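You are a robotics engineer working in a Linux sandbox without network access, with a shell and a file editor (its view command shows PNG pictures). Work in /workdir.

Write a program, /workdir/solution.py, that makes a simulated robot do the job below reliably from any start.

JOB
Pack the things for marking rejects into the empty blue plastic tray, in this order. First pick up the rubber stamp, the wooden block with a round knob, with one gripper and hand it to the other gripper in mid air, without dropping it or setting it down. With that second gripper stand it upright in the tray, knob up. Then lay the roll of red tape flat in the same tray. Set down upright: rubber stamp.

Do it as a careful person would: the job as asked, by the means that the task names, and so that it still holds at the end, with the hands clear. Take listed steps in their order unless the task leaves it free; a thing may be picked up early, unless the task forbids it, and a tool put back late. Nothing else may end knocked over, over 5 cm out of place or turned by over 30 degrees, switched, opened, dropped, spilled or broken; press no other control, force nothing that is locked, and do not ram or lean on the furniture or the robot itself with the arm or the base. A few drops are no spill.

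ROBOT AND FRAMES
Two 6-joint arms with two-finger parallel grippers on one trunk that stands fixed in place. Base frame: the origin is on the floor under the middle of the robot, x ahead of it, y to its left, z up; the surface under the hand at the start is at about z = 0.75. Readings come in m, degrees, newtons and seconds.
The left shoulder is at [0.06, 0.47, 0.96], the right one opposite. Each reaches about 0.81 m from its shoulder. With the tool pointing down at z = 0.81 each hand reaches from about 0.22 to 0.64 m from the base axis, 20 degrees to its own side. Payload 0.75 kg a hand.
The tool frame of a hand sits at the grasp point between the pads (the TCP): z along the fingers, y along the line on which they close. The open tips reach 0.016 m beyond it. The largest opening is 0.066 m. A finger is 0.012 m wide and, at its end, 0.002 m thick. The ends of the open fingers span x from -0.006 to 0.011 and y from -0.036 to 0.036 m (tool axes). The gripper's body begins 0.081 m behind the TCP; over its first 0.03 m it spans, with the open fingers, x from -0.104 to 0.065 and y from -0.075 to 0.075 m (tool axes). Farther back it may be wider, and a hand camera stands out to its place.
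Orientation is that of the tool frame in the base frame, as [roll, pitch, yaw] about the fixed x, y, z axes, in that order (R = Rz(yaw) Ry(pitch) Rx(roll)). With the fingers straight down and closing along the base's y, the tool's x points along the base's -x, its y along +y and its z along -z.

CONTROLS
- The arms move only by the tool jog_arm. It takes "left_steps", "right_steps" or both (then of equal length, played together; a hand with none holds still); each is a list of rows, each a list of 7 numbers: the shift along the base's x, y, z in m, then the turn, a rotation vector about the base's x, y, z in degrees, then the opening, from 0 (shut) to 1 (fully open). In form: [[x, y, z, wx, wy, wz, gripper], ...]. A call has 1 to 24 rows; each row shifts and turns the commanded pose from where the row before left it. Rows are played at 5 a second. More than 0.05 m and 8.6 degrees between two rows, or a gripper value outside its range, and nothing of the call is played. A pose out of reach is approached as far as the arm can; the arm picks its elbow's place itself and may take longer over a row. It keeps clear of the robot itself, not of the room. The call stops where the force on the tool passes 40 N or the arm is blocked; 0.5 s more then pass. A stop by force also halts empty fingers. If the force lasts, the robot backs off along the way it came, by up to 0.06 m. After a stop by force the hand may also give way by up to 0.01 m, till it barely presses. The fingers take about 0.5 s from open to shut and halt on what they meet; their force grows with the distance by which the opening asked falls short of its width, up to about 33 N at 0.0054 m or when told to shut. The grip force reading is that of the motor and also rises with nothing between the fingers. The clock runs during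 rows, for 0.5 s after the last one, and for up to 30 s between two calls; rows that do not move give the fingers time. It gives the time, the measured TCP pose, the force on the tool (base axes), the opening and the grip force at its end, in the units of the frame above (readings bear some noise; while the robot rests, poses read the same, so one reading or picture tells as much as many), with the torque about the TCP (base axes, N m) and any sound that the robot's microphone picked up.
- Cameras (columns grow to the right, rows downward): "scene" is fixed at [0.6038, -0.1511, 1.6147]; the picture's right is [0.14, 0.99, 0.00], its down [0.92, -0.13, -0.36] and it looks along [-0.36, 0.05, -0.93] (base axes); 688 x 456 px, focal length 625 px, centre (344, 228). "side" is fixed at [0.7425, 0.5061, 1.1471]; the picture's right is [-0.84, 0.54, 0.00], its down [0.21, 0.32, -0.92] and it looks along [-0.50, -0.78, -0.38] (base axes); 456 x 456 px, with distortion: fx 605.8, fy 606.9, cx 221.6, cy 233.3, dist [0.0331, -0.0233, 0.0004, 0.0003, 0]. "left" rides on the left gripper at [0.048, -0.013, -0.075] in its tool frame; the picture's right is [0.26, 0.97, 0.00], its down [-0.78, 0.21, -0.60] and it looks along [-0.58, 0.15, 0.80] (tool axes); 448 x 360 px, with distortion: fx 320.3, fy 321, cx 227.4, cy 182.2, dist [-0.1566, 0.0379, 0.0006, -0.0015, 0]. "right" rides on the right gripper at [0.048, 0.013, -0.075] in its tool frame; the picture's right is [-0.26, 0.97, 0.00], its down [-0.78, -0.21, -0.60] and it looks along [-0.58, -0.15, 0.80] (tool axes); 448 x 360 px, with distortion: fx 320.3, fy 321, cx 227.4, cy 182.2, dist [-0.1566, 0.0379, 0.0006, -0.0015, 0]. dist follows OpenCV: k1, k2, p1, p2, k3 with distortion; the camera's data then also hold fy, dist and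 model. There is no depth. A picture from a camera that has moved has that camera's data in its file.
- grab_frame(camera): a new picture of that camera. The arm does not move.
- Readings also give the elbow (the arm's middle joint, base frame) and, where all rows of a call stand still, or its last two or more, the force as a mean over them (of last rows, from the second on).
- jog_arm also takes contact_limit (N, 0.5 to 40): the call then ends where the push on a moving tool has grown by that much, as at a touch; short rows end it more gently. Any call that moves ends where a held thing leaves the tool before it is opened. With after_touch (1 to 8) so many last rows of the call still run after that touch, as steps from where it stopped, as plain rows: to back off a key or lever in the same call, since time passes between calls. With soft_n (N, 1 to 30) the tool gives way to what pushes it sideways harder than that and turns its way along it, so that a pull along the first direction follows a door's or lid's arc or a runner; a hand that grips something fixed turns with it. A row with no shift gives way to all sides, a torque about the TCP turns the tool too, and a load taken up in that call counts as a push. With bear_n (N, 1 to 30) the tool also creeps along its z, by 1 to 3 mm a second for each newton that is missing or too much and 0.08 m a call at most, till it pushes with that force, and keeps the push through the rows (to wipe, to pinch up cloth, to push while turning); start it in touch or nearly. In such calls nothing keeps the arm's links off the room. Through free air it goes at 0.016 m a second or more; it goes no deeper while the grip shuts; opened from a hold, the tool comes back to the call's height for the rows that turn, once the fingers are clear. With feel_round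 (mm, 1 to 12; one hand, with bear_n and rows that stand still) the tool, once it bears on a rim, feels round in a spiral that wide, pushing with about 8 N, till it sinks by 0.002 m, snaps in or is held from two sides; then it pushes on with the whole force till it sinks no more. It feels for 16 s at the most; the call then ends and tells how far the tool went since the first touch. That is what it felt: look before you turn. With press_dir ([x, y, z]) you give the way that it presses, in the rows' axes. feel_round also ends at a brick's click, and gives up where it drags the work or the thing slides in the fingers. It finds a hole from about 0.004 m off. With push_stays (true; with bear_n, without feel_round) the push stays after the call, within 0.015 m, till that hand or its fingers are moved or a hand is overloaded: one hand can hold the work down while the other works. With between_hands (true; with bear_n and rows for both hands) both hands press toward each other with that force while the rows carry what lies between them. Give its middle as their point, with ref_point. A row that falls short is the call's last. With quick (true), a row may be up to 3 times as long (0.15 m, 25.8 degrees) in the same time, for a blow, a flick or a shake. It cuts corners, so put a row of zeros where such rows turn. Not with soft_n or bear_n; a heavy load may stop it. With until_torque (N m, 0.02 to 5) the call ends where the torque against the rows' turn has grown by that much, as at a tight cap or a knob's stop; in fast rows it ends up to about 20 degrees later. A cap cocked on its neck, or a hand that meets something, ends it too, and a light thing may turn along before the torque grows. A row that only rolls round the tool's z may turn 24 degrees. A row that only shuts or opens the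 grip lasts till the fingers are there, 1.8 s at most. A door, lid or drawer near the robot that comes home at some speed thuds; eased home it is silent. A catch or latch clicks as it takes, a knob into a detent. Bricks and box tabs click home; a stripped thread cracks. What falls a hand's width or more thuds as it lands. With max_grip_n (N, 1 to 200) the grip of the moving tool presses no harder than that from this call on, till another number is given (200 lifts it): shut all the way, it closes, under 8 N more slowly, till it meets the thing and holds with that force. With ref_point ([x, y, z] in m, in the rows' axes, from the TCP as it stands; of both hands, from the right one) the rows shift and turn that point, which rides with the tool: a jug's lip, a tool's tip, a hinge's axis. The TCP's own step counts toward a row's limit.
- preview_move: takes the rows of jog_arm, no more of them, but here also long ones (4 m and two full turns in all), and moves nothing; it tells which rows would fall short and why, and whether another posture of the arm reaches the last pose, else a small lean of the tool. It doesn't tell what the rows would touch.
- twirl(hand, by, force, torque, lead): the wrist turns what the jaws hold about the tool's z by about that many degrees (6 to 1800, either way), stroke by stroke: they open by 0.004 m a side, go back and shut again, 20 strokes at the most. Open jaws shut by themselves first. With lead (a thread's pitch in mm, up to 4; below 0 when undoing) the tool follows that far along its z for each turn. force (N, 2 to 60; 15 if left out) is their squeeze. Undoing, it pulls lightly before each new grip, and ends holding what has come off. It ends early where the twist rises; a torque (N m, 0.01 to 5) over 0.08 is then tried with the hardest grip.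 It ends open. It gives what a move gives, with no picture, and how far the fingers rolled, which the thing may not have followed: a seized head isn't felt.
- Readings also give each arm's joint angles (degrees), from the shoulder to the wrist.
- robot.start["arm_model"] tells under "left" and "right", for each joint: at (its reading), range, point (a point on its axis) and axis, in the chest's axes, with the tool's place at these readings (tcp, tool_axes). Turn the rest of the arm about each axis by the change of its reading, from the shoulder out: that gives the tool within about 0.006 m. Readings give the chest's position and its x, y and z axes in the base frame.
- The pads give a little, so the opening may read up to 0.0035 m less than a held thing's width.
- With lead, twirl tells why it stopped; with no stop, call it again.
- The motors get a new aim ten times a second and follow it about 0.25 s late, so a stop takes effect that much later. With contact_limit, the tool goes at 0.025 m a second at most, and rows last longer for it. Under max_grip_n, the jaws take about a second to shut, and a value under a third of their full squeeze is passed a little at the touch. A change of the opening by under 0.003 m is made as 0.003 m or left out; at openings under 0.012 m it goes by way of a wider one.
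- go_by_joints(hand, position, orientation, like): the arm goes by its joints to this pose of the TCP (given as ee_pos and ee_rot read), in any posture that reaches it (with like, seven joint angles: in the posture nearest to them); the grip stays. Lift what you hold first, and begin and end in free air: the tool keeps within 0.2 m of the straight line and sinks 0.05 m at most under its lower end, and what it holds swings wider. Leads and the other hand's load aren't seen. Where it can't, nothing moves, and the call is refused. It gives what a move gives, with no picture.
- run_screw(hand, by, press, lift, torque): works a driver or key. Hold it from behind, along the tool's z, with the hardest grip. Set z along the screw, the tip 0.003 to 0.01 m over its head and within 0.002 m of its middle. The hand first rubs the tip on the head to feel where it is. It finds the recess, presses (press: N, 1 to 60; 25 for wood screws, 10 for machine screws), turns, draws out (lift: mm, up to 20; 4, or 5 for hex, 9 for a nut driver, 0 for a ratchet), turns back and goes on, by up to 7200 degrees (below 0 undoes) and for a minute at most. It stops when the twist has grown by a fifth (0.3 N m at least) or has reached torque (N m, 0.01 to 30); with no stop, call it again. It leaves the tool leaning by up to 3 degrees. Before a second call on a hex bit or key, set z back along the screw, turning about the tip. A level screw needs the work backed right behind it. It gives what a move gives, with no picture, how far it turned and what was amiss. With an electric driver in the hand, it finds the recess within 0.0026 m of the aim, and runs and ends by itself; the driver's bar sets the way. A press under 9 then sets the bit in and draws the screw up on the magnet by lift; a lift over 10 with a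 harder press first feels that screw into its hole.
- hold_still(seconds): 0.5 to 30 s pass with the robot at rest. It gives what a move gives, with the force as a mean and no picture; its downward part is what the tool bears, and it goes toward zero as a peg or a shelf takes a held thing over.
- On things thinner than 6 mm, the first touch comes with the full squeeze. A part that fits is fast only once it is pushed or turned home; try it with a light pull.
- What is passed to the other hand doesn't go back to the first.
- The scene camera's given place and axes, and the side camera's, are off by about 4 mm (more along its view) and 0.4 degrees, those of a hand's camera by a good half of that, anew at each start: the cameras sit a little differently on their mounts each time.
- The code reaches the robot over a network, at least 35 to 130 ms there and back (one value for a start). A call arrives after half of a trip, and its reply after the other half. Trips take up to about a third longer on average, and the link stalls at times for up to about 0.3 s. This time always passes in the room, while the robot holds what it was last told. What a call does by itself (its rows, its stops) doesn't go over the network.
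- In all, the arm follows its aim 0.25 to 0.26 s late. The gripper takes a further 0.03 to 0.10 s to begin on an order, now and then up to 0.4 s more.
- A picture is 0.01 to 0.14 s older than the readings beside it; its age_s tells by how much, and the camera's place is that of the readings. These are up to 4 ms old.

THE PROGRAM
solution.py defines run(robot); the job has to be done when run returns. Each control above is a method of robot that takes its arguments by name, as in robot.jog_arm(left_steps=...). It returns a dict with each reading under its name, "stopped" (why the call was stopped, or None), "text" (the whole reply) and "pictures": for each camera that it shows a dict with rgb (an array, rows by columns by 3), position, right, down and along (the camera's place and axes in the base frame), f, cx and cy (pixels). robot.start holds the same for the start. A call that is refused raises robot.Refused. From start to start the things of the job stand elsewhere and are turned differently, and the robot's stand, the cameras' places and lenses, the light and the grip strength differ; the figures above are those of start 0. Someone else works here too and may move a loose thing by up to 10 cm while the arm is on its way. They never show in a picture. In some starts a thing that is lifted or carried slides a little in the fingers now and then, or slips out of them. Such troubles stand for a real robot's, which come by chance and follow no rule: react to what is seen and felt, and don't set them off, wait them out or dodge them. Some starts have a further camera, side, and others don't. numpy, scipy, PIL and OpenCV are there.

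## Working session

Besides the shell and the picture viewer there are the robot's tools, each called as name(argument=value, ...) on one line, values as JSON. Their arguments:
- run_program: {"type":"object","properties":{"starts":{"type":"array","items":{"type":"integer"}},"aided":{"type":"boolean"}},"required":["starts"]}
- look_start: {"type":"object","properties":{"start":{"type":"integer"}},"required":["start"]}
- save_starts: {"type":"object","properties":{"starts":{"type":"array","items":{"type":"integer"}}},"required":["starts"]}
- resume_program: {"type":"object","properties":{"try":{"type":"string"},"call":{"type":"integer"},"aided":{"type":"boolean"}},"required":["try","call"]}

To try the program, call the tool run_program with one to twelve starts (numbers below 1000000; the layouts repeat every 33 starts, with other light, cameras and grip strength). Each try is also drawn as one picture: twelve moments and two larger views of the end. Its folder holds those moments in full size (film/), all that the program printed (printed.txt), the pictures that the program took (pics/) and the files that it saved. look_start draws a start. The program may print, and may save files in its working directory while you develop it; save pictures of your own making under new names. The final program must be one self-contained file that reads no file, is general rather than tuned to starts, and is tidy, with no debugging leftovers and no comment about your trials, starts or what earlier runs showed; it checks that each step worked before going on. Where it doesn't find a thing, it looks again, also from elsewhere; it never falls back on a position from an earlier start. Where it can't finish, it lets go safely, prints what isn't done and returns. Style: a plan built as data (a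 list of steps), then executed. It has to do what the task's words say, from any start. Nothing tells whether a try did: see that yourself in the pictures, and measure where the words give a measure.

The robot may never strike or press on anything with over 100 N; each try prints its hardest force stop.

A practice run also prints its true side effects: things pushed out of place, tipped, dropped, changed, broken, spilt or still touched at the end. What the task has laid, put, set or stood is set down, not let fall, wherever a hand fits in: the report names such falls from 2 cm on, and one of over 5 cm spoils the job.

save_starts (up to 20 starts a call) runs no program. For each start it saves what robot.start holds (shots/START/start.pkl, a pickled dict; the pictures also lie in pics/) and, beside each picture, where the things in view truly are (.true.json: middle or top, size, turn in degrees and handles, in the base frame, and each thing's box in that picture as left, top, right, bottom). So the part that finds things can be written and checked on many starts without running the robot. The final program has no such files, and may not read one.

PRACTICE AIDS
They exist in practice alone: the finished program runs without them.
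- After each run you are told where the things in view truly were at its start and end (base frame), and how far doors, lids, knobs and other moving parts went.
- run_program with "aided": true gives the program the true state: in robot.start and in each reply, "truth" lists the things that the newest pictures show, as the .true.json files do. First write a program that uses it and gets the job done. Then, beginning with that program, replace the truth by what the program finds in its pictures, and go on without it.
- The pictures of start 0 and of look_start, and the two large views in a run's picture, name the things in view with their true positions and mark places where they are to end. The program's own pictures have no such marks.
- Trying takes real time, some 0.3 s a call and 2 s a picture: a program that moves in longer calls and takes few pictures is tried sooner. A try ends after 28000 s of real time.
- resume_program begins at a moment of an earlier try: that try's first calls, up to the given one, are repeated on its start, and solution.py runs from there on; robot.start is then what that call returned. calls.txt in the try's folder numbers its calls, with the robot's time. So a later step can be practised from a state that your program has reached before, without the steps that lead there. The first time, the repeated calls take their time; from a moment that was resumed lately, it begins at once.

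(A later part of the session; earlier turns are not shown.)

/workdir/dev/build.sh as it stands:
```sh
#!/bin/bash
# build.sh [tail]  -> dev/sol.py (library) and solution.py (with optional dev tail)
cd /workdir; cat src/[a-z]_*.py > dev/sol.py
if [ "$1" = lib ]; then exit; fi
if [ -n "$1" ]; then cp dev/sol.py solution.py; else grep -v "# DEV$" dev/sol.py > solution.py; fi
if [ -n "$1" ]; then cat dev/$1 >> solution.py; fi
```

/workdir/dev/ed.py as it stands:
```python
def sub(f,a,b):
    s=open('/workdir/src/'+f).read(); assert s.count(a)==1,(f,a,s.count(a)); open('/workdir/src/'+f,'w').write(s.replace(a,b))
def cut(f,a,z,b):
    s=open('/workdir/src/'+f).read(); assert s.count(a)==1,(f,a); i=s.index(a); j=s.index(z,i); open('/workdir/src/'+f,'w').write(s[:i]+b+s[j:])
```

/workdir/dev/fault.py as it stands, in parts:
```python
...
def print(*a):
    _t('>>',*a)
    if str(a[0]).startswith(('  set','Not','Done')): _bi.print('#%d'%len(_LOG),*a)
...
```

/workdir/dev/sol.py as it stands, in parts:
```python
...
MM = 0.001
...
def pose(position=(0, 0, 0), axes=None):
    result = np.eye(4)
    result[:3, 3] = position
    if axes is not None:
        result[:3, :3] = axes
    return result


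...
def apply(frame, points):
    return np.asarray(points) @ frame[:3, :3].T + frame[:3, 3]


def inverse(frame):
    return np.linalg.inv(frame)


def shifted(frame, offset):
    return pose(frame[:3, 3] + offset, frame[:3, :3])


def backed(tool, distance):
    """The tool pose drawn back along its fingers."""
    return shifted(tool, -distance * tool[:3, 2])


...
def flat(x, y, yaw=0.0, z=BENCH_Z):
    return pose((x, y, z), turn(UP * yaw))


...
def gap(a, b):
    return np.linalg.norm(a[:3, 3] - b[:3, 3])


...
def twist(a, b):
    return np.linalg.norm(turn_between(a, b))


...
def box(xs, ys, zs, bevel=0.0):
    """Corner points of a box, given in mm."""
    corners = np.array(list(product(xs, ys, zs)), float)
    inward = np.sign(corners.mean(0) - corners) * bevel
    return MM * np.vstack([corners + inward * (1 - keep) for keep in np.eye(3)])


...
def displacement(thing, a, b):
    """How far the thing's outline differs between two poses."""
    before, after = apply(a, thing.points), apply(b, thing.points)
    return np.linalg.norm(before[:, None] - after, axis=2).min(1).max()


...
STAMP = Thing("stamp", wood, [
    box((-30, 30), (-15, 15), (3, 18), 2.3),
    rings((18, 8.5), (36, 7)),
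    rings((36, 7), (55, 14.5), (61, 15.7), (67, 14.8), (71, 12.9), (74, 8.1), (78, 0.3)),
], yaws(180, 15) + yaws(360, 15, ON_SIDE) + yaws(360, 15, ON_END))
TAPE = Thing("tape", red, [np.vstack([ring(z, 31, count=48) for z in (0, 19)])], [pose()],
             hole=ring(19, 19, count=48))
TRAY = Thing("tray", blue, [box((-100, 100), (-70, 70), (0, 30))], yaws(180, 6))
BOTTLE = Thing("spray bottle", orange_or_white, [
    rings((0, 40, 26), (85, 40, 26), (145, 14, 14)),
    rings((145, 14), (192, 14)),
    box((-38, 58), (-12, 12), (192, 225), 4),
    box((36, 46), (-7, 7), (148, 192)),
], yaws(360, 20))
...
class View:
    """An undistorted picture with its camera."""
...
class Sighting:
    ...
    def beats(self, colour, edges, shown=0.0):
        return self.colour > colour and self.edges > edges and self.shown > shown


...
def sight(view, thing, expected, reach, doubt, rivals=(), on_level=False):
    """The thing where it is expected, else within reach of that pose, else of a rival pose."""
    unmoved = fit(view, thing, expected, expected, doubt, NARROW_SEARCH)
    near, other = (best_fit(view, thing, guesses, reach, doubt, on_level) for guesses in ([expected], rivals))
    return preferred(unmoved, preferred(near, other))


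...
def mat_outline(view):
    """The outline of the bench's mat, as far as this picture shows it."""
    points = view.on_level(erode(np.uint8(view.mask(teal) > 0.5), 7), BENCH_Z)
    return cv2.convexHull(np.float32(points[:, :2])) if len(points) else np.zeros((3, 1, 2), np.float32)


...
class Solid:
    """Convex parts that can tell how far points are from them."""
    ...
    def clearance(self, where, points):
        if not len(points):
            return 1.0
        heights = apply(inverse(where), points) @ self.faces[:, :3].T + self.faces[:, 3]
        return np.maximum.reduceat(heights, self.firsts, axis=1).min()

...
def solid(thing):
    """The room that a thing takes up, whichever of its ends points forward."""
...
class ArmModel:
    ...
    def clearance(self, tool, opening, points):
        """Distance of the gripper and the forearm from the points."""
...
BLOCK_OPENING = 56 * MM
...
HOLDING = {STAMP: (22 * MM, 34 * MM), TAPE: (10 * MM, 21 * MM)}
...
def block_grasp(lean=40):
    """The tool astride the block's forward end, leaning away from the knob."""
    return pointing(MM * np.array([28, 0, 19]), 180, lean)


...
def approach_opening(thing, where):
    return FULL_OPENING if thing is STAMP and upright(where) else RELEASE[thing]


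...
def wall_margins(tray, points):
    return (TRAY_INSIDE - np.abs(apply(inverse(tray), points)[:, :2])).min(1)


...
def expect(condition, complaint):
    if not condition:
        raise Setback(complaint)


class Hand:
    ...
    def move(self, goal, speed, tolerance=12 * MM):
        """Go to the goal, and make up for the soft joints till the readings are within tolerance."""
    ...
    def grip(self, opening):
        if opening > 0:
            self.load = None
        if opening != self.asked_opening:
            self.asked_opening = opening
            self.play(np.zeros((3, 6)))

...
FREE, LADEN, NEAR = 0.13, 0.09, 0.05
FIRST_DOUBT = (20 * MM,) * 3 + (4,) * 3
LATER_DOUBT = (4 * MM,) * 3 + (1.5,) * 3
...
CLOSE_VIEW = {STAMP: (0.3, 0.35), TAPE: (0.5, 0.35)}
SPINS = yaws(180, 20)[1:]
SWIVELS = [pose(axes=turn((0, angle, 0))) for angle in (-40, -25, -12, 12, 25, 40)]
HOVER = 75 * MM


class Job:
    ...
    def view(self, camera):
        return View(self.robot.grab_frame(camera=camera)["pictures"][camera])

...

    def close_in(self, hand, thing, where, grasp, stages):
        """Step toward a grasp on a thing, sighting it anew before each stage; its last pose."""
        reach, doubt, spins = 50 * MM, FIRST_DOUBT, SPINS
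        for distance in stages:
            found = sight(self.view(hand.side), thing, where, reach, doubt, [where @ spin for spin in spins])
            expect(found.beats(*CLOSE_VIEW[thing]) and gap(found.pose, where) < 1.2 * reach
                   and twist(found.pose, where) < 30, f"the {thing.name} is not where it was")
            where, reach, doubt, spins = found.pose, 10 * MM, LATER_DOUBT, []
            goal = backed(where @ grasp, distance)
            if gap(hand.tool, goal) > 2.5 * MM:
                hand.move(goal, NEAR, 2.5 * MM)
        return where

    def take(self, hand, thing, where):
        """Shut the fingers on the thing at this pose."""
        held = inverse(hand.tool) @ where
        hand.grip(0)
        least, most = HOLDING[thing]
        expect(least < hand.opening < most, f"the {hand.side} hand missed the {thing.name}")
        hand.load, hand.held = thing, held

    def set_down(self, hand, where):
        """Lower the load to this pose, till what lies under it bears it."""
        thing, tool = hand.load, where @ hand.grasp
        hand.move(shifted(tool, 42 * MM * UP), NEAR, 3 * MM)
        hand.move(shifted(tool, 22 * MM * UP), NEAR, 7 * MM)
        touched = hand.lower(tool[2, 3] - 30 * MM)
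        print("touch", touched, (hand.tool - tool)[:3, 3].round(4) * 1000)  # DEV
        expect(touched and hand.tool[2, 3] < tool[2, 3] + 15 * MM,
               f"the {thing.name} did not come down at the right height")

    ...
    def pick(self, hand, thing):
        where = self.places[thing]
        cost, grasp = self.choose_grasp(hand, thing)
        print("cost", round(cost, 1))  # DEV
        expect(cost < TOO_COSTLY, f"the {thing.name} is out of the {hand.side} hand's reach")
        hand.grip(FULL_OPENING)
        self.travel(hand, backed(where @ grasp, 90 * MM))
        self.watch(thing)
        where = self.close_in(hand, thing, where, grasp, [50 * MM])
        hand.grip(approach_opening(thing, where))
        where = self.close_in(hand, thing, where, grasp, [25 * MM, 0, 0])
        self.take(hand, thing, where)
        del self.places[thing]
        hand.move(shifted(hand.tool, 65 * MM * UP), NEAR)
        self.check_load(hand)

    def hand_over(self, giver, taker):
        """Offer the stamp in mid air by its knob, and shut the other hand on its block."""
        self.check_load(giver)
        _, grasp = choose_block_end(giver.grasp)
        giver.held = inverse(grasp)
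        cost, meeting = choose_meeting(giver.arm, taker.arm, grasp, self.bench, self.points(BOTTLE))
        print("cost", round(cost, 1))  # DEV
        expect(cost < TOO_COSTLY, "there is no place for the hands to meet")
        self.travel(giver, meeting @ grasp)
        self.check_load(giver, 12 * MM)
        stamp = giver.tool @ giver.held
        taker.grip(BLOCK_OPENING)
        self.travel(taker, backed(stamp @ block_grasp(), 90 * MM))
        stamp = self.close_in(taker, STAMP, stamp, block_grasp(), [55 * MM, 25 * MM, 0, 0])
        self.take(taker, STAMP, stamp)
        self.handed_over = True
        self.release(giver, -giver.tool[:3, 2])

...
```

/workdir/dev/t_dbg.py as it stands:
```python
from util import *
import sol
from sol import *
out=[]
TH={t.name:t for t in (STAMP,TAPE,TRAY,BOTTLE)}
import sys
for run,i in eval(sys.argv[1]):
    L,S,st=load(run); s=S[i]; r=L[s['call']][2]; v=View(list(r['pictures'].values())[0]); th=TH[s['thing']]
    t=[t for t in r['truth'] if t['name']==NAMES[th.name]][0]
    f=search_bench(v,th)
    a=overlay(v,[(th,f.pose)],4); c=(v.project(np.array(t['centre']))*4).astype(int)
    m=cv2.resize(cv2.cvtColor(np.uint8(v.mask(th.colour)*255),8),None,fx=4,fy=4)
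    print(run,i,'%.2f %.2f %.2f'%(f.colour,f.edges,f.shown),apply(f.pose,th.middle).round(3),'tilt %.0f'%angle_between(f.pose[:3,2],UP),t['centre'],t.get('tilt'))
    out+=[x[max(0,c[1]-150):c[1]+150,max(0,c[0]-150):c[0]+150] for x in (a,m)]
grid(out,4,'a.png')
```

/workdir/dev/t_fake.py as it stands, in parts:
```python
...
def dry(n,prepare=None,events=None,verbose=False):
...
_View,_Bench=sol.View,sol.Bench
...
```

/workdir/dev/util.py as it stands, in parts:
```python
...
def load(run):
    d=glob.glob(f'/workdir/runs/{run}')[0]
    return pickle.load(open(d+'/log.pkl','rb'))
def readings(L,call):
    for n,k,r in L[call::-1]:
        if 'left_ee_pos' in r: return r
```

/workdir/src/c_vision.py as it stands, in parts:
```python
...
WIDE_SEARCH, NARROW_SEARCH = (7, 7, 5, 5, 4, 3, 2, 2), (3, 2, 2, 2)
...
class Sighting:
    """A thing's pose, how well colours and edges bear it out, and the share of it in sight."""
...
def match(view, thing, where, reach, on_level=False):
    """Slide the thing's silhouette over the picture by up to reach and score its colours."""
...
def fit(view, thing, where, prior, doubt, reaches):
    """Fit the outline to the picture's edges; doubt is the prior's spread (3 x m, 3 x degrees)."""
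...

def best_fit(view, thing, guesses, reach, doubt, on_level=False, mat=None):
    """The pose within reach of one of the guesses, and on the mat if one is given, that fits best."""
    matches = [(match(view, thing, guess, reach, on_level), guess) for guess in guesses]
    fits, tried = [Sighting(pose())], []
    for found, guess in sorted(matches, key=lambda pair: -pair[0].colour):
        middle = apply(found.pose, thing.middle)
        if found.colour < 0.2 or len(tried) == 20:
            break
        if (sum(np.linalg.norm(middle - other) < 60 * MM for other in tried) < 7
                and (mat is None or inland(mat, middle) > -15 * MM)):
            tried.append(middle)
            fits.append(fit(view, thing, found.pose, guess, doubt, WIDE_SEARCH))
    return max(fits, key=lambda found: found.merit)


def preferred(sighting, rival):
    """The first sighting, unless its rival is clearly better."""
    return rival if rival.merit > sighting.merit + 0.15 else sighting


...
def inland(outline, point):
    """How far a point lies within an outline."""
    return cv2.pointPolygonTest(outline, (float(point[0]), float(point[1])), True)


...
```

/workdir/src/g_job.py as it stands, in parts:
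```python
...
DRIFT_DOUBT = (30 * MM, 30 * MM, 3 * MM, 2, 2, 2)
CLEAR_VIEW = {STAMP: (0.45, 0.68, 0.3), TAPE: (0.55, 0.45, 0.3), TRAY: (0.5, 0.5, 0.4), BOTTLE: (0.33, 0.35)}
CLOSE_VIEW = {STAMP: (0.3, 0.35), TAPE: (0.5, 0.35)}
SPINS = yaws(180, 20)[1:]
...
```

View /workdir/dev/a.png

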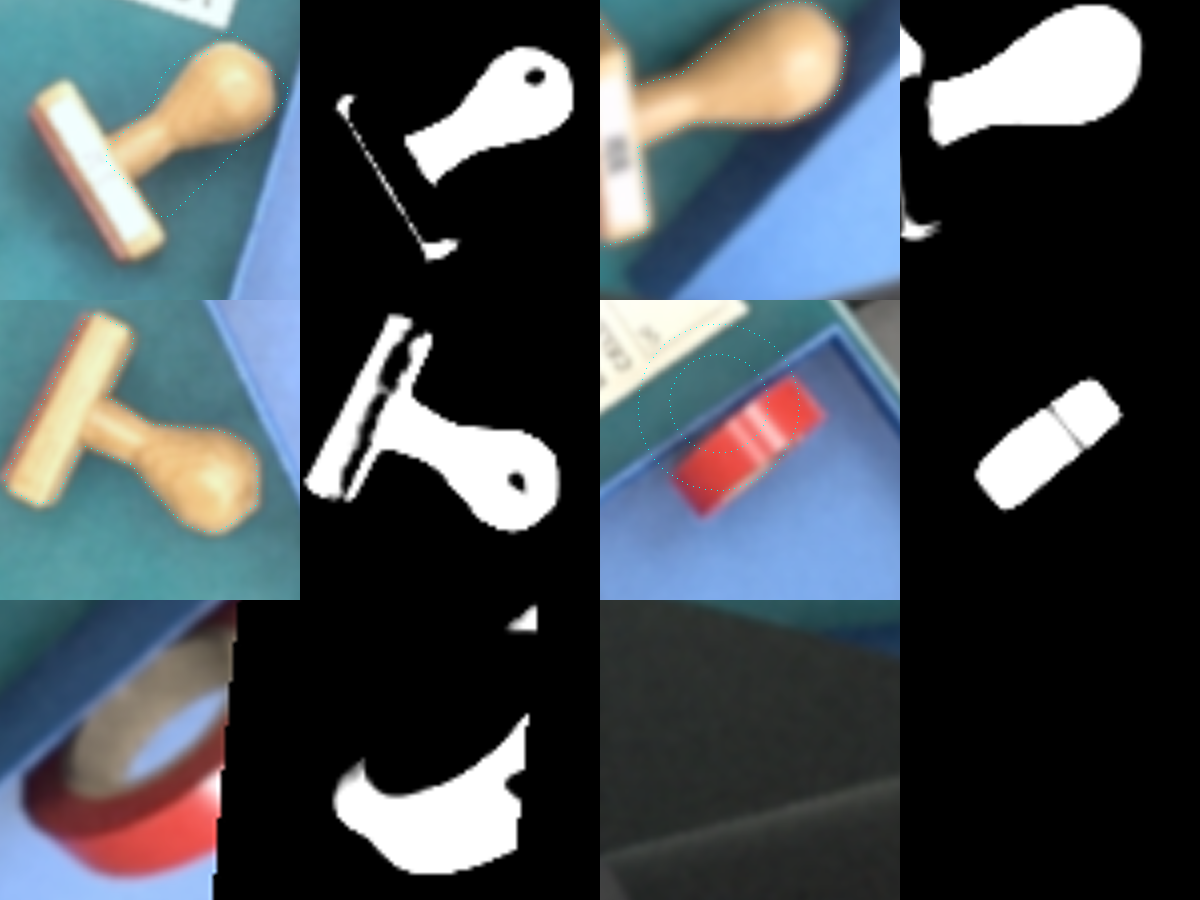

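```bash
cd /workdir/dev; python3 - <<'E'
from ed import *
cut('c_vision.py','def best_fit(','def preferred(','''def best_fit(view, thing, guesses, reach, doubt, on_level=False, mat=None):
    """The best fit near the guesses, on the mat if one is given. Each place and tilt gets a few tries."""
    matches = [(match(view, thing, guess, reach, on_level), guess) for guess in guesses]
    fits, tried = [Sighting(pose())], []
    for found, guess in sorted(matches, key=lambda pair: -pair[0].colour):
        where = found.pose
        if found.colour < 0.2 or (mat is not None and inland(mat, apply(where, thing.middle)) < -15 * MM):
            continue
        alike = [other for other in tried if gap(other, where) < 80 * MM and abs(other - where)[2, 2] < 0.2]
        if len(alike) < 4 and all(gap(other, where) > 20 * MM or twist(other, where) > 1 for other in alike):
            tried.append(where)
            fits.append(fit(view, thing, where, guess, doubt, WIDE_SEARCH))
    return max(fits, key=lambda found: found.merit)


''')
E
./build.sh lib; export OMP_NUM_THREADS=1; python3 t_dbg.py "[('019_start1',11),('019_start1',14),('019_start2',13),('019_start9',11),('018_start777777',37)]"; time python3 t_scene.py scene STAMP,BOTTLE 'list(range(0,40))+[777777,111882,359,66,512310,201026,293,1314,9063,90919]';  python3 t_resight.py -s '018*' '019*' | tail -14
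```

```text
019_start1 11 0.56 0.78 0.95 [ 0.5   -0.047  0.765] tilt 90 [0.505, -0.057, 0.766] 89
019_start1 14 0.59 0.80 0.95 [ 0.5   -0.047  0.765] tilt 90 [0.505, -0.057, 0.766] 89
019_start2 13 0.83 0.79 0.94 [0.443 0.016 0.771] tilt 108 [0.448, 0.017, 0.788] 77
019_start9 11 0.80 0.92 0.96 [ 0.554 -0.167  0.765] tilt 90 [0.555, -0.167, 0.766] 89
018_start777777 37 0.59 0.86 1.00 [ 0.561 -0.017  0.79 ] tilt 0 [0.562, -0.017, 0.791] 0
11 bottle miss e14 c0.30 e0.60 s0.27 up1.0; 111882 bottle miss e168 c0.28 e0.65 s0.19 up1.0; 293 bottle FALSE e45 c0.58 e0.40 s0.41 up1.0; 9063 bottle FALSE e41 c0.45 e0.42 s0.12 up1.0; 90919 bottle miss e512 c0.00 e0.00 s0.00 up1.0; 
stamp 50 err [ 5.52 10.03 12.  ] yaw [0.35 1.81] c [0.81 0.88 0.97] e [0.78 0.84 0.9 ] t 3.2
spray bottle 43 err [11.42 17.33 28.62] yaw [ 1.91 47.45] c [0.41 0.45 0.57] e [0.41 0.42 0.62] t 0.3
('hand', 'stamp', 'first') 74 c [0.69 0.73 0.83] e [0.54 0.73 0.89] old c [0.69 0.73 0.83] e [0.54 0.73 0.89] disp [ 8.76 29.01 70.02]
('hand', 'stamp', 'held') 124 c [0.45 0.49 0.65] e [0.42 0.53 0.7 ] old c [0.45 0.49 0.65] e [0.42 0.53 0.7 ] disp [ 1.5   3.67 15.48]
('hand', 'stamp', 'later') 111 c [0.58 0.64 0.8 ] e [0.51 0.77 0.89] old c [0.58 0.64 0.8 ] e [0.51 0.77 0.89] disp [1.51 4.51 5.47]
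('hand', 'tape', 'first') 52 c [0.   0.82 0.94] e [0.   0.65 0.78] old c [0.   0.82 0.94] e [0.   0.65 0.78] disp [ 6.28 59.3  96.24]
('hand', 'tape', 'held') 76 c [0.54 0.69 0.87] e [0.52 0.58 0.7 ] old c [0.54 0.69 0.87] e [0.52 0.58 0.7 ] disp [3.29 5.48 6.57]
('hand', 'tape', 'later') 42 c [0.75 0.86 0.92] e [0.6  0.67 0.79] old c [0.75 0.86 0.92] e [0.6  0.67 0.79] disp [1.03 2.3  2.57]
('scene', 'stamp', 'drift') 21 c [0.53 0.67 0.89] e [0.55 0.61 0.82] old c [0.53 0.67 0.89] e [0.55 0.61 0.82] disp [ 6.28 19.38 21.99]
('scene', 'tape', 'drift') 22 c [0.   0.   0.67] e [0.   0.3  0.79] old c [0.   0.   0.67] e [0.   0.3  0.79] disp [ 6.38 15.93 23.78]
real	1m29.871s
user	2m53.423s
sys	0m0.425s
```

```bash
cd /workdir/dev; export OMP_NUM_THREADS=1; python3 t_scene.py scene BOTTLE; sed -i 's/len(alike) < 4/len(alike) < 8/' ../src/c_vision.py; ./build.sh lib; python3 t_scene.py scene BOTTLE; cat t_view.py
```

```text
11 bottle miss e14 c0.30 e0.60 s0.27 up1.0; 75 bottle miss e206 c0.22 e0.37 s0.97 up1.0; 76 bottle miss e302 c0.00 e0.00 s0.00 up1.0; 83 bottle miss e12 c0.44 e0.29 s1.00 up1.0; 95 bottle miss e10 c0.54 e0.32 s0.70 up1.0; 113 bottle miss e13 c0.00 e0.62 s0.00 up1.0; 293 bottle FALSE e45 c0.58 e0.40 s0.41 up1.0; 853 bottle miss e22 c0.00 e0.68 s0.00 up1.0; 1001 bottle miss e280 c0.00 e0.00 s0.00 up1.0; 9063 bottle FALSE e41 c0.45 e0.42 s0.12 up1.0; 90919 bottle miss e512 c0.00 e0.00 s0.00 up1.0; 111882 bottle miss e168 c0.28 e0.65 s0.19 up1.0; 222952 bottle miss e10 c0.59 e0.35 s0.49 up1.0; 
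spray bottle 161 err [11.08 16.43 28.62] yaw [ 2.2  47.45] c [0.37 0.44 0.58] e [0.41 0.46 0.62] t 0.5
11 bottle miss e14 c0.30 e0.60 s0.27 up1.0; 75 bottle miss e206 c0.22 e0.37 s0.97 up1.0; 76 bottle miss e302 c0.00 e0.00 s0.00 up1.0; 86 bottle miss e17 c0.30 e0.81 s0.42 up1.0; 113 bottle miss e13 c0.00 e0.62 s0.00 up1.0; 853 bottle miss e22 c0.00 e0.68 s0.00 up1.0; 1001 bottle miss e280 c0.00 e0.00 s0.00 up1.0; 9063 bottle FALSE e41 c0.45 e0.42 s0.12 up1.0; 90919 bottle miss e512 c0.00 e0.00 s0.00 up1.0; 111882 bottle miss e168 c0.28 e0.65 s0.19 up1.0; 
spray bottle 164 err [11.06 16.53 29.98] yaw [ 2.18 47.45] c [0.38 0.43 0.58] e [0.41 0.46 0.62] t 0.4
from util import *
import sol,sys
TH={t.name.split()[-1]:t for t in (sol.STAMP,sol.TAPE,sol.TRAY,sol.BOTTLE)}; th=TH[sys.argv[1]]; out=[]
for s in eval(sys.argv[2]):
    p=shot(s)['pictures']['scene']; v=sol.View(p); f=sol.search_bench(v,th)
    im=cv2.resize(overlay(v,[(th,f.pose,(255,0,255))])[32:-32,32:-32],(480,318),interpolation=cv2.INTER_AREA)
    cv2.putText(im,'%d %.2f %.2f x%.2f'%(s,f.colour,f.edges,p['position'][0]),(5,20),0,.6,(0,255,255),2); out.append(im)
grid(out,4,'a.png')
```

```bash
cd /workdir/dev; export OMP_NUM_THREADS=1; python3 - <<'E'
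from ed import *
sub('g_job.py','CLEAR_VIEW = {STAMP: (0.45, 0.68, 0.3), TAPE: (0.55, 0.45, 0.3), TRAY: (0.5, 0.5, 0.4), BOTTLE: (0.33, 0.35)}','CLEAR_VIEW = {STAMP: (0.45, 0.68, 0.3), TAPE: (0.55, 0.45, 0.3), TRAY: (0.5, 0.5, 0.4),\n              BOTTLE: (0.33, 0.35, 0.2)}')
E
./build.sh lib; cat > t_moves.py <<'E'
from util import *
# true displacements by the other worker, from the aided logs
for d in sorted(glob.glob('/workdir/runs/*')):
    try: L,S,st=load(d.split('/')[-1])
    except Exception: continue
    last={}
    for i,(n,k,r) in enumerate(L):
        for t in r.get('truth',[]):
            if t['name'] in('rubber stamp','insulating tape','finished goods tray'):
                c=np.array(t['centre']); p=last.get(t['name'])
                if p is not None and abs(c[2]-p[0][2])<.0015 and c[2]<.795 and np.linalg.norm(c-p[0])>.012 and all(not(.008<(readings(L,j) or st)[h+'_opening']<.033) for j in range(p[1],i+1) for h in('left','right') if t['name'][0]!='f'):
                    rr=readings(L,i); print(d.split('/')[-1],t['name'],'calls',p[1],i,p[0][:2],c[:2],'d %.0f'%(1e3*np.linalg.norm(c-p[0])),'yaw',p[2],t.get('yaw'),'hand dist %.0f'%min(1e3*np.linalg.norm(np.array(rr[h+'_ee_pos'])-p[0]) for h in('left','right')))
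                last[t['name']]=(c,i,t.get('yaw'))
E
python3 t_moves.py; cat > t_moved.py <<'E'
from t_fake import *
import t_fake
def free(f,th,w):
    v=t_fake._View(f.start['pictures']['scene']); out=mat_outline(v)
    if inland(out,w[:3,3])<.04: return False
    pts=apply(w,solid(th).points)
    for o in f.things:
        if o is TRAY:
            if wall_margins(f.things[TRAY],pts).max()>-.012: return False
        elif o is not th and solid(o).clearance(f.things[o],pts)<.010: return False
    for k,a,b in (('scouring sponge',45,30),('ink pad',40,40)):
        if k in f.T and Solid([box((-a,a),(-b,b),(0,33))],.012).clearance(flat(*f.T[k]['centre'][:2],-135),pts)<.010: return False
    return True
for n in eval(sys.argv[1]):
    rng=np.random.default_rng(n+int(sys.argv[2]))
    def prep(f):
        for th in (STAMP,TAPE):
            for _ in range(50):
                a=rng.uniform(0,7); w=shifted(f.things[th],rng.uniform(.06,.1)*np.array([np.cos(a),np.sin(a),0]))
                if free(f,th,w): f.things[th]=w; break
        builtins.print('   S',f.things[STAMP][:2,3].round(2),'T',f.things[TAPE][:2,3].round(2),end=' ')
    dry(n,prep)
E
(python3 t_moved.py 'range(0,14)' 100 > f1.txt 2>&1 & python3 t_moved.py 'range(14,28)' 100 > f2.txt 2>&1; wait); cat f1.txt f2.txt | sed 's/rows.*//; s/lreach [^ ]* //; s/hands [^ ]* //' | cut -c1-200
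```

```text
005_start1 insulating tape calls 113 114 [0.5   0.089] [0.493 0.078] d 13 yaw -150.0 -147.0 hand dist 66
008_start10 insulating tape calls 106 107 [ 0.428 -0.128] [ 0.481 -0.117] d 54 yaw -135.0 -137.0 hand dist 71
008_start13 insulating tape calls 87 88 [ 0.484 -0.199] [ 0.439 -0.165] d 56 yaw -136.0 -136.0 hand dist 72
012_start17 insulating tape calls 101 102 [ 0.522 -0.157] [ 0.514 -0.091] d 66 yaw 8.0 9.0 hand dist 70
018_start31415 insulating tape calls 87 88 [ 0.371 -0.211] [ 0.463 -0.234] d 95 yaw 71.0 73.0 hand dist 68
019_start11 insulating tape calls 119 120 [ 0.436 -0.131] [ 0.483 -0.179] d 67 yaw -132.0 -134.0 hand dist 72
019_start11 insulating tape calls 120 121 [ 0.483 -0.179] [ 0.499 -0.196] d 23 yaw -134.0 -134.0 hand dist 83
019_start2 insulating tape calls 129 130 [ 0.424 -0.155] [ 0.477 -0.183] d 60 yaw -135.0 -142.0 hand dist 64
019_start3 insulating tape calls 114 115 [ 0.409 -0.185] [ 0.487 -0.18 ] d 78 yaw -66.0 -64.0 hand dist 73
019_start5 insulating tape calls 116 117 [ 0.423 -0.16 ] [ 0.465 -0.179] d 46 yaw -140.0 -140.0 hand dist 73
019_start7 insulating tape calls 85 86 [ 0.402 -0.175] [ 0.468 -0.197] d 70 yaw -70.0 -64.0 hand dist 73
019_start7 insulating tape calls 86 87 [ 0.468 -0.197] [ 0.49  -0.205] d 23 yaw -64.0 -65.0 hand dist 119
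019_start9 rubber stamp calls 34 35 [ 0.555 -0.167] [ 0.51  -0.223] d 72 yaw 159.0 160.0 hand dist 71
   S [ 0.48 -0.13] T [ 0.44 -0.19]  0 0.3 0.1 0.4 0.6 0.5 | strain 0(ftto) tray 12(puts) bottle 35(puts) stamp 29(stsi) tape 53(htst) rreach 48(ltti) 
   S [ 0.46 -0.03] T [ 0.52 -0.18]  1 0.1 0.0 1.3 1.8 1.2 | strain 0(ltti) tray 8(puts) bottle 29(putt) stamp 30(stsi) tape 64(ltti) rreach 36(ltti) 
   S [ 0.55 -0.14] T [ 0.49 -0.19]  2 0.6 0.0 0.7 1.1 0.6 | strain 0(ltti) tray 11(ltti) bottle 34(puts) stamp 30(stsi) tape 16(puts) rreach 42(ltti) 
   S [ 0.5  -0.17] T [ 0.37 -0.13]  3 0.5 0.1 0.4 0.6 0.5 | strain 0(htst) tray 13(ltti) bottle 36(puts) stamp 30(stsi) tape 69(ltti) rreach 48(ltti) 
   S [ 0.49 -0.32] T [ 0.47 -0.2 ]  4 1.1 0.2 0.9 0.3 0.2 | strain 1(ftto) tray 9(stsi) bottle 17(puts) stamp 34(stsi) tape 71(ltti) rreach 60(ltti) 
   S [ 0.58 -0.15] T [ 0.36 -0.13]  5 1.5 0.3 0.4 0.4 0.3 | strain 0(ftto) tray 14(ltti) bottle 28(puts) stamp 29(stsi) tape 54(stsi) rreach 52(ltti) 
   S [ 0.64 -0.15] T [ 0.53 -0.21]  6 0.7 0.1 0.2 1.6 0.1 | strain 0(htst) tray 10(putt) bottle 16(putt) stamp 30(stsi) tape 36(puts) rreach 52(puts) 
   S [ 0.51 -0.17] T [ 0.44 -0.09]  7 0.5 0.1 0.4 0.6 0.5 | strain 0(htst) tray 13(ltti) bottle 31(puts) stamp 29(stsi) tape 52(stsi) rreach 48(ltti) 
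   S [ 0.56 -0.1 ] T [ 0.33 -0.16]  8 1.0 0.4 0.3 0.3 0.3 | strain 0(ltti) tray 10(puts) bottle 49(htst) stamp 29(stsi) tape 65(stsi) rreach 53(ltti) 
   S [ 0.44 -0.3 ] T [ 0.36 -0.19]  9 0.6 0.3 0.5 0.4 0.4 | strain 0(ftto) tray 9(stsi) bottle 30(htst) stamp 29(stsi) tape 74(ltti) rreach 53(ltti) 
   S [ 0.63 -0.09] T [ 0.45 -0.21] 10 0.9 0.2 1.6 2.1 1.5 | strain 1(ltti) tray 11(ltti) bottle 29(puts) stamp 30(stsi) tape 64(ltti) rreach 31(ltti) 
   S [ 0.52 -0.15] T [ 0.37 -0.07] 11 0.4 0.2 0.3 0.3 0.2 | strain 0(stsi) tray 7(puts) bottle 42(puts) stamp 29(stsi) tape 47(stsi) rreach 61(ltti) 
   S [ 0.63 -0.1 ] T [ 0.44 -0.23] 12 1.1 0.1 0.3 0.4 0.2 | strain 0(stsi) tray 16(stsi) bottle 34(putt) stamp 29(stsi) tape 69(ltti) rreach 59(puts) 
   S [ 0.66 -0.17] T [ 0.38 -0.21] 13 0.9 0.4 0.2 0.2 0.2 | strain 0(ftto) tray 14(ltti) bottle 19(htst) stamp 30(stsi) tape 74(ltti) rreach 53(puts) 
   S [ 0.62 -0.16] T [ 0.36 -0.13] 14 1.5 0.0 0.6 1.1 0.6 | strain 0(ltti) tray 16(stsi) bottle 14(puts) stamp 30(stsi) tape 64(ltti) rreach 33(ltti) 
   S [ 0.63 -0.14] T [ 0.42 -0.23] 15 14.0 0.2 1.6 1.9 1.3 | strain 0(puts) tray 11(ltti) bottle 6(puts) stamp 30(stsi) tape 64(ltti) rreach 36(puts) 
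   S [ 0.67 -0.14] T [ 0.45 -0.09] 16 2.2 0.6 1.8 1.8 1.3 | strain 0(puts) tray 7(stsi) bottle 23(puts) stamp 29(ltti) tape 63(htst) rreach 41(puts) 
   S [ 0.67 -0.12] T [ 0.46 -0.19] 17 13.1 0.1 1.3 1.7 1.2 | strain 1(puts) tray 11(puts) bottle 9(puts) stamp 30(stsi) tape 59(puts) rreach 29(puts) 
   S [ 0.61 -0.17] T [ 0.46 -0.19] 18 2.4 0.1 0.4 0.6 0.5 | strain 1(puts) tray 13(ltti) bottle 11(puts) stamp 30(stsi) tape 58(puts) rreach 28(puts) 
   S [ 0.57 -0.17] T [ 0.45 -0.2 ] 19 0.9 0.1 0.4 0.6 0.5 | strain 0(ltti) tray 14(ltti) bottle 16(puts) stamp 30(stsi) tape 43(puts) rreach 50(ltti) 
   S [ 0.43 -0.25] T [ 0.35 -0.13] 20 0.6 0.2 0.2 0.2 0.2 | strain 0(stsi) tray 14(ltti) bottle 27(ftto) stamp 29(stsi) tape 66(stsi) rreach 60(ltti) 
   S [ 0.6 -0.2] T [ 0.39 -0.29] 21 0.8 0.4 1.0 0.8 0.6 | strain 0(ftto) tray 10(stsi) bottle 21(puts) stamp 34(stsi) tape 70(ltti) rreach 40(ltti) 
   S [ 0.64 -0.16] T [ 0.56 -0.13] 22 13.6 0.1 0.4 1.2 0.5 | strain 0(ltti) tray 14(ltti) bottle 8(puts) stamp 29(stsi) tape 31(puts) rreach 40(ltti) 
   S [ 0.46 -0.21] T [ 0.39 -0.12] 23 0.4 0.1 0.2 0.2 0.1 | strain 0(htst) tray 15(ltti) bottle 35(puts) stamp 29(stsi) tape 58(stsi) rreach 52(ltti) 
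   S [ 0.61 -0.15] T [ 0.41 -0.25] 24 0.7 0.1 0.2 0.2 0.2 | strain 0(ftto) tray 14(ltti) bottle 23(puts) stamp 29(stsi) tape 74(ltti) rreach 60(ltti) 
   S [ 0.47 -0.12] T [ 0.37 -0.26] 25 0.2 0.1 0.4 0.7 0.6 | strain 0(ltti) tray 15(ltti) bottle 62(ltti) stamp 29(stsi) tape 70(ltti) rreach 41(ltti) 
   S [ 0.5  -0.25] T [ 0.5  -0.14] 26 0.5 0.3 0.7 0.6 0.5 | strain 0(ltti) tray 6(putt) bottle 18(puts) stamp 3(htst) tape 50(htst) rreach 44(ltti) 
   S [ 0.62 -0.13] T [ 0.44 -0.01] 27 0.9 0.1 1.3 1.7 1.2 | strain 0(ltti) tray 12(ltti) bottle 14(puts) stamp 29(stsi) tape 49(stsi) rreach 46(ltti) 
```

```bash
cd /workdir/dev; python3 - <<'E'
from ed import *
cut('g_job.py','    def close_in(','    def set_down(','''    def take(self, hand, thing, where, grasp, opening):
        """Step toward a grasp on a thing, sighting it anew before each stage, and shut the fingers on it."""
        reach, doubt, spins = 50 * MM, FIRST_DOUBT, SPINS
        for distance in STAGES:
            found = sight(self.view(hand.side), thing, where, reach, doubt, [where @ spin for spin in spins])
            expect(found.beats(*CLOSE_VIEW[thing]) and gap(found.pose, where) < reach + 3 * MM
                   and twist(found.pose, where) < 30, f"the {thing.name} is not where it was")
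            where, reach, doubt, spins = found.pose, 10 * MM, LATER_DOUBT, []
            goal = backed(where @ grasp, distance)
            if gap(hand.tool, goal) > 2.5 * MM:
                hand.move(goal, NEAR, 2.5 * MM)
            hand.grip(opening)
        held = inverse(hand.tool) @ where
        hand.grip(0)
        least, most = HOLDING[thing]
        expect(least < hand.opening < most, f"the {hand.side} hand missed the {thing.name}")
        hand.load, hand.held = thing, held

''')
cut('g_job.py','        where = self.close_in(hand, thing, where, grasp, [50','        del self.places[thing]','''        self.take(hand, thing, where, grasp, approach_opening(thing, where))
''')
cut('g_job.py','        stamp = self.close_in(taker','        self.handed_over = True','''        self.take(taker, STAMP, stamp, block_grasp(), BLOCK_OPENING)
''')
sub('g_job.py','HOVER = 75 * MM\n','STAGES = (52 * MM, 25 * MM, 0, 0)\nHOVER = 75 * MM\n')
E
./build.sh lib; export OMP_NUM_THREADS=1; cat > t_gap2.py <<'E'
# how far the second sighting of a pick lies from the first, with the tight reach
from util import *
import sol
from sol import *
TH={t.name:t for t in (STAMP,TAPE)}; R={}
for d in sorted(glob.glob('/workdir/runs/01[89]*')):
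    L,S,st=load(d.split('/')[-1]); prev=None
    for i,s in enumerate(S):
        if s['kind']!='sight' or s['args'][0]!=.05: prev=None; continue
        if prev is not None:
            v=View(list(L[s['call']][2]['pictures'].values())[0]); th=TH[s['thing']]
            f=sight(v,th,prev['pose'],.01,LATER_DOUBT); g=gap(f.pose,prev['pose'])*1e3
            R.setdefault(th.name,[]).append((g,displacement(th,f.pose,s['pose'])*1e3,f.colour,f.edges))
            if g>8 or R[th.name][-1][1]>3: print(d[-12:],i,th.name,np.round(R[th.name][-1],2))
        prev=s
for k,a in R.items(): print(k,len(a),np.percentile(a,[50,90],axis=0).round(2))
E
python3 t_gap2.py; python3 t_fake.py '[0]'
```

```text
8_start31415 29 tape [ 0.   96.19  0.    0.  ]
s/019_start2 17 stamp [2.93 7.86 0.72 0.5 ]
s/019_start2 40 tape [1.470e+00 6.161e+01 1.000e-02 5.000e-02]
s/019_start3 41 tape [ 2.400e-01  7.876e+01 -4.000e-02  0.000e+00]
s/019_start5 38 tape [1.80e+00 5.16e+01 2.00e-02 4.00e-02]
s/019_start7 29 tape [ 0.   59.65  0.    0.  ]
s/019_start9 15 stamp [2.030e+00 6.902e+01 5.000e-02 1.000e-02]
stamp 27 [[2.21 0.31 0.79 0.91]
 [4.16 2.44 0.87 0.93]]
tape 26 [[ 1.52  0.31  0.93  0.78]
 [ 4.14 60.63  0.94  0.8 ]]
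 0 0.8 0.2 0.4 0.7 0.5 | strain 0(ftto) lreach 43(ftto) tray 13(ltti) bottle 36(puts) hands 7(htst) stamp 30(stsi) tape 69(ltti) rreach 48(ltti) rows 404 22s
```

```bash
cd /workdir/dev; ./build.sh tail.py
```

```text
(no output)
```

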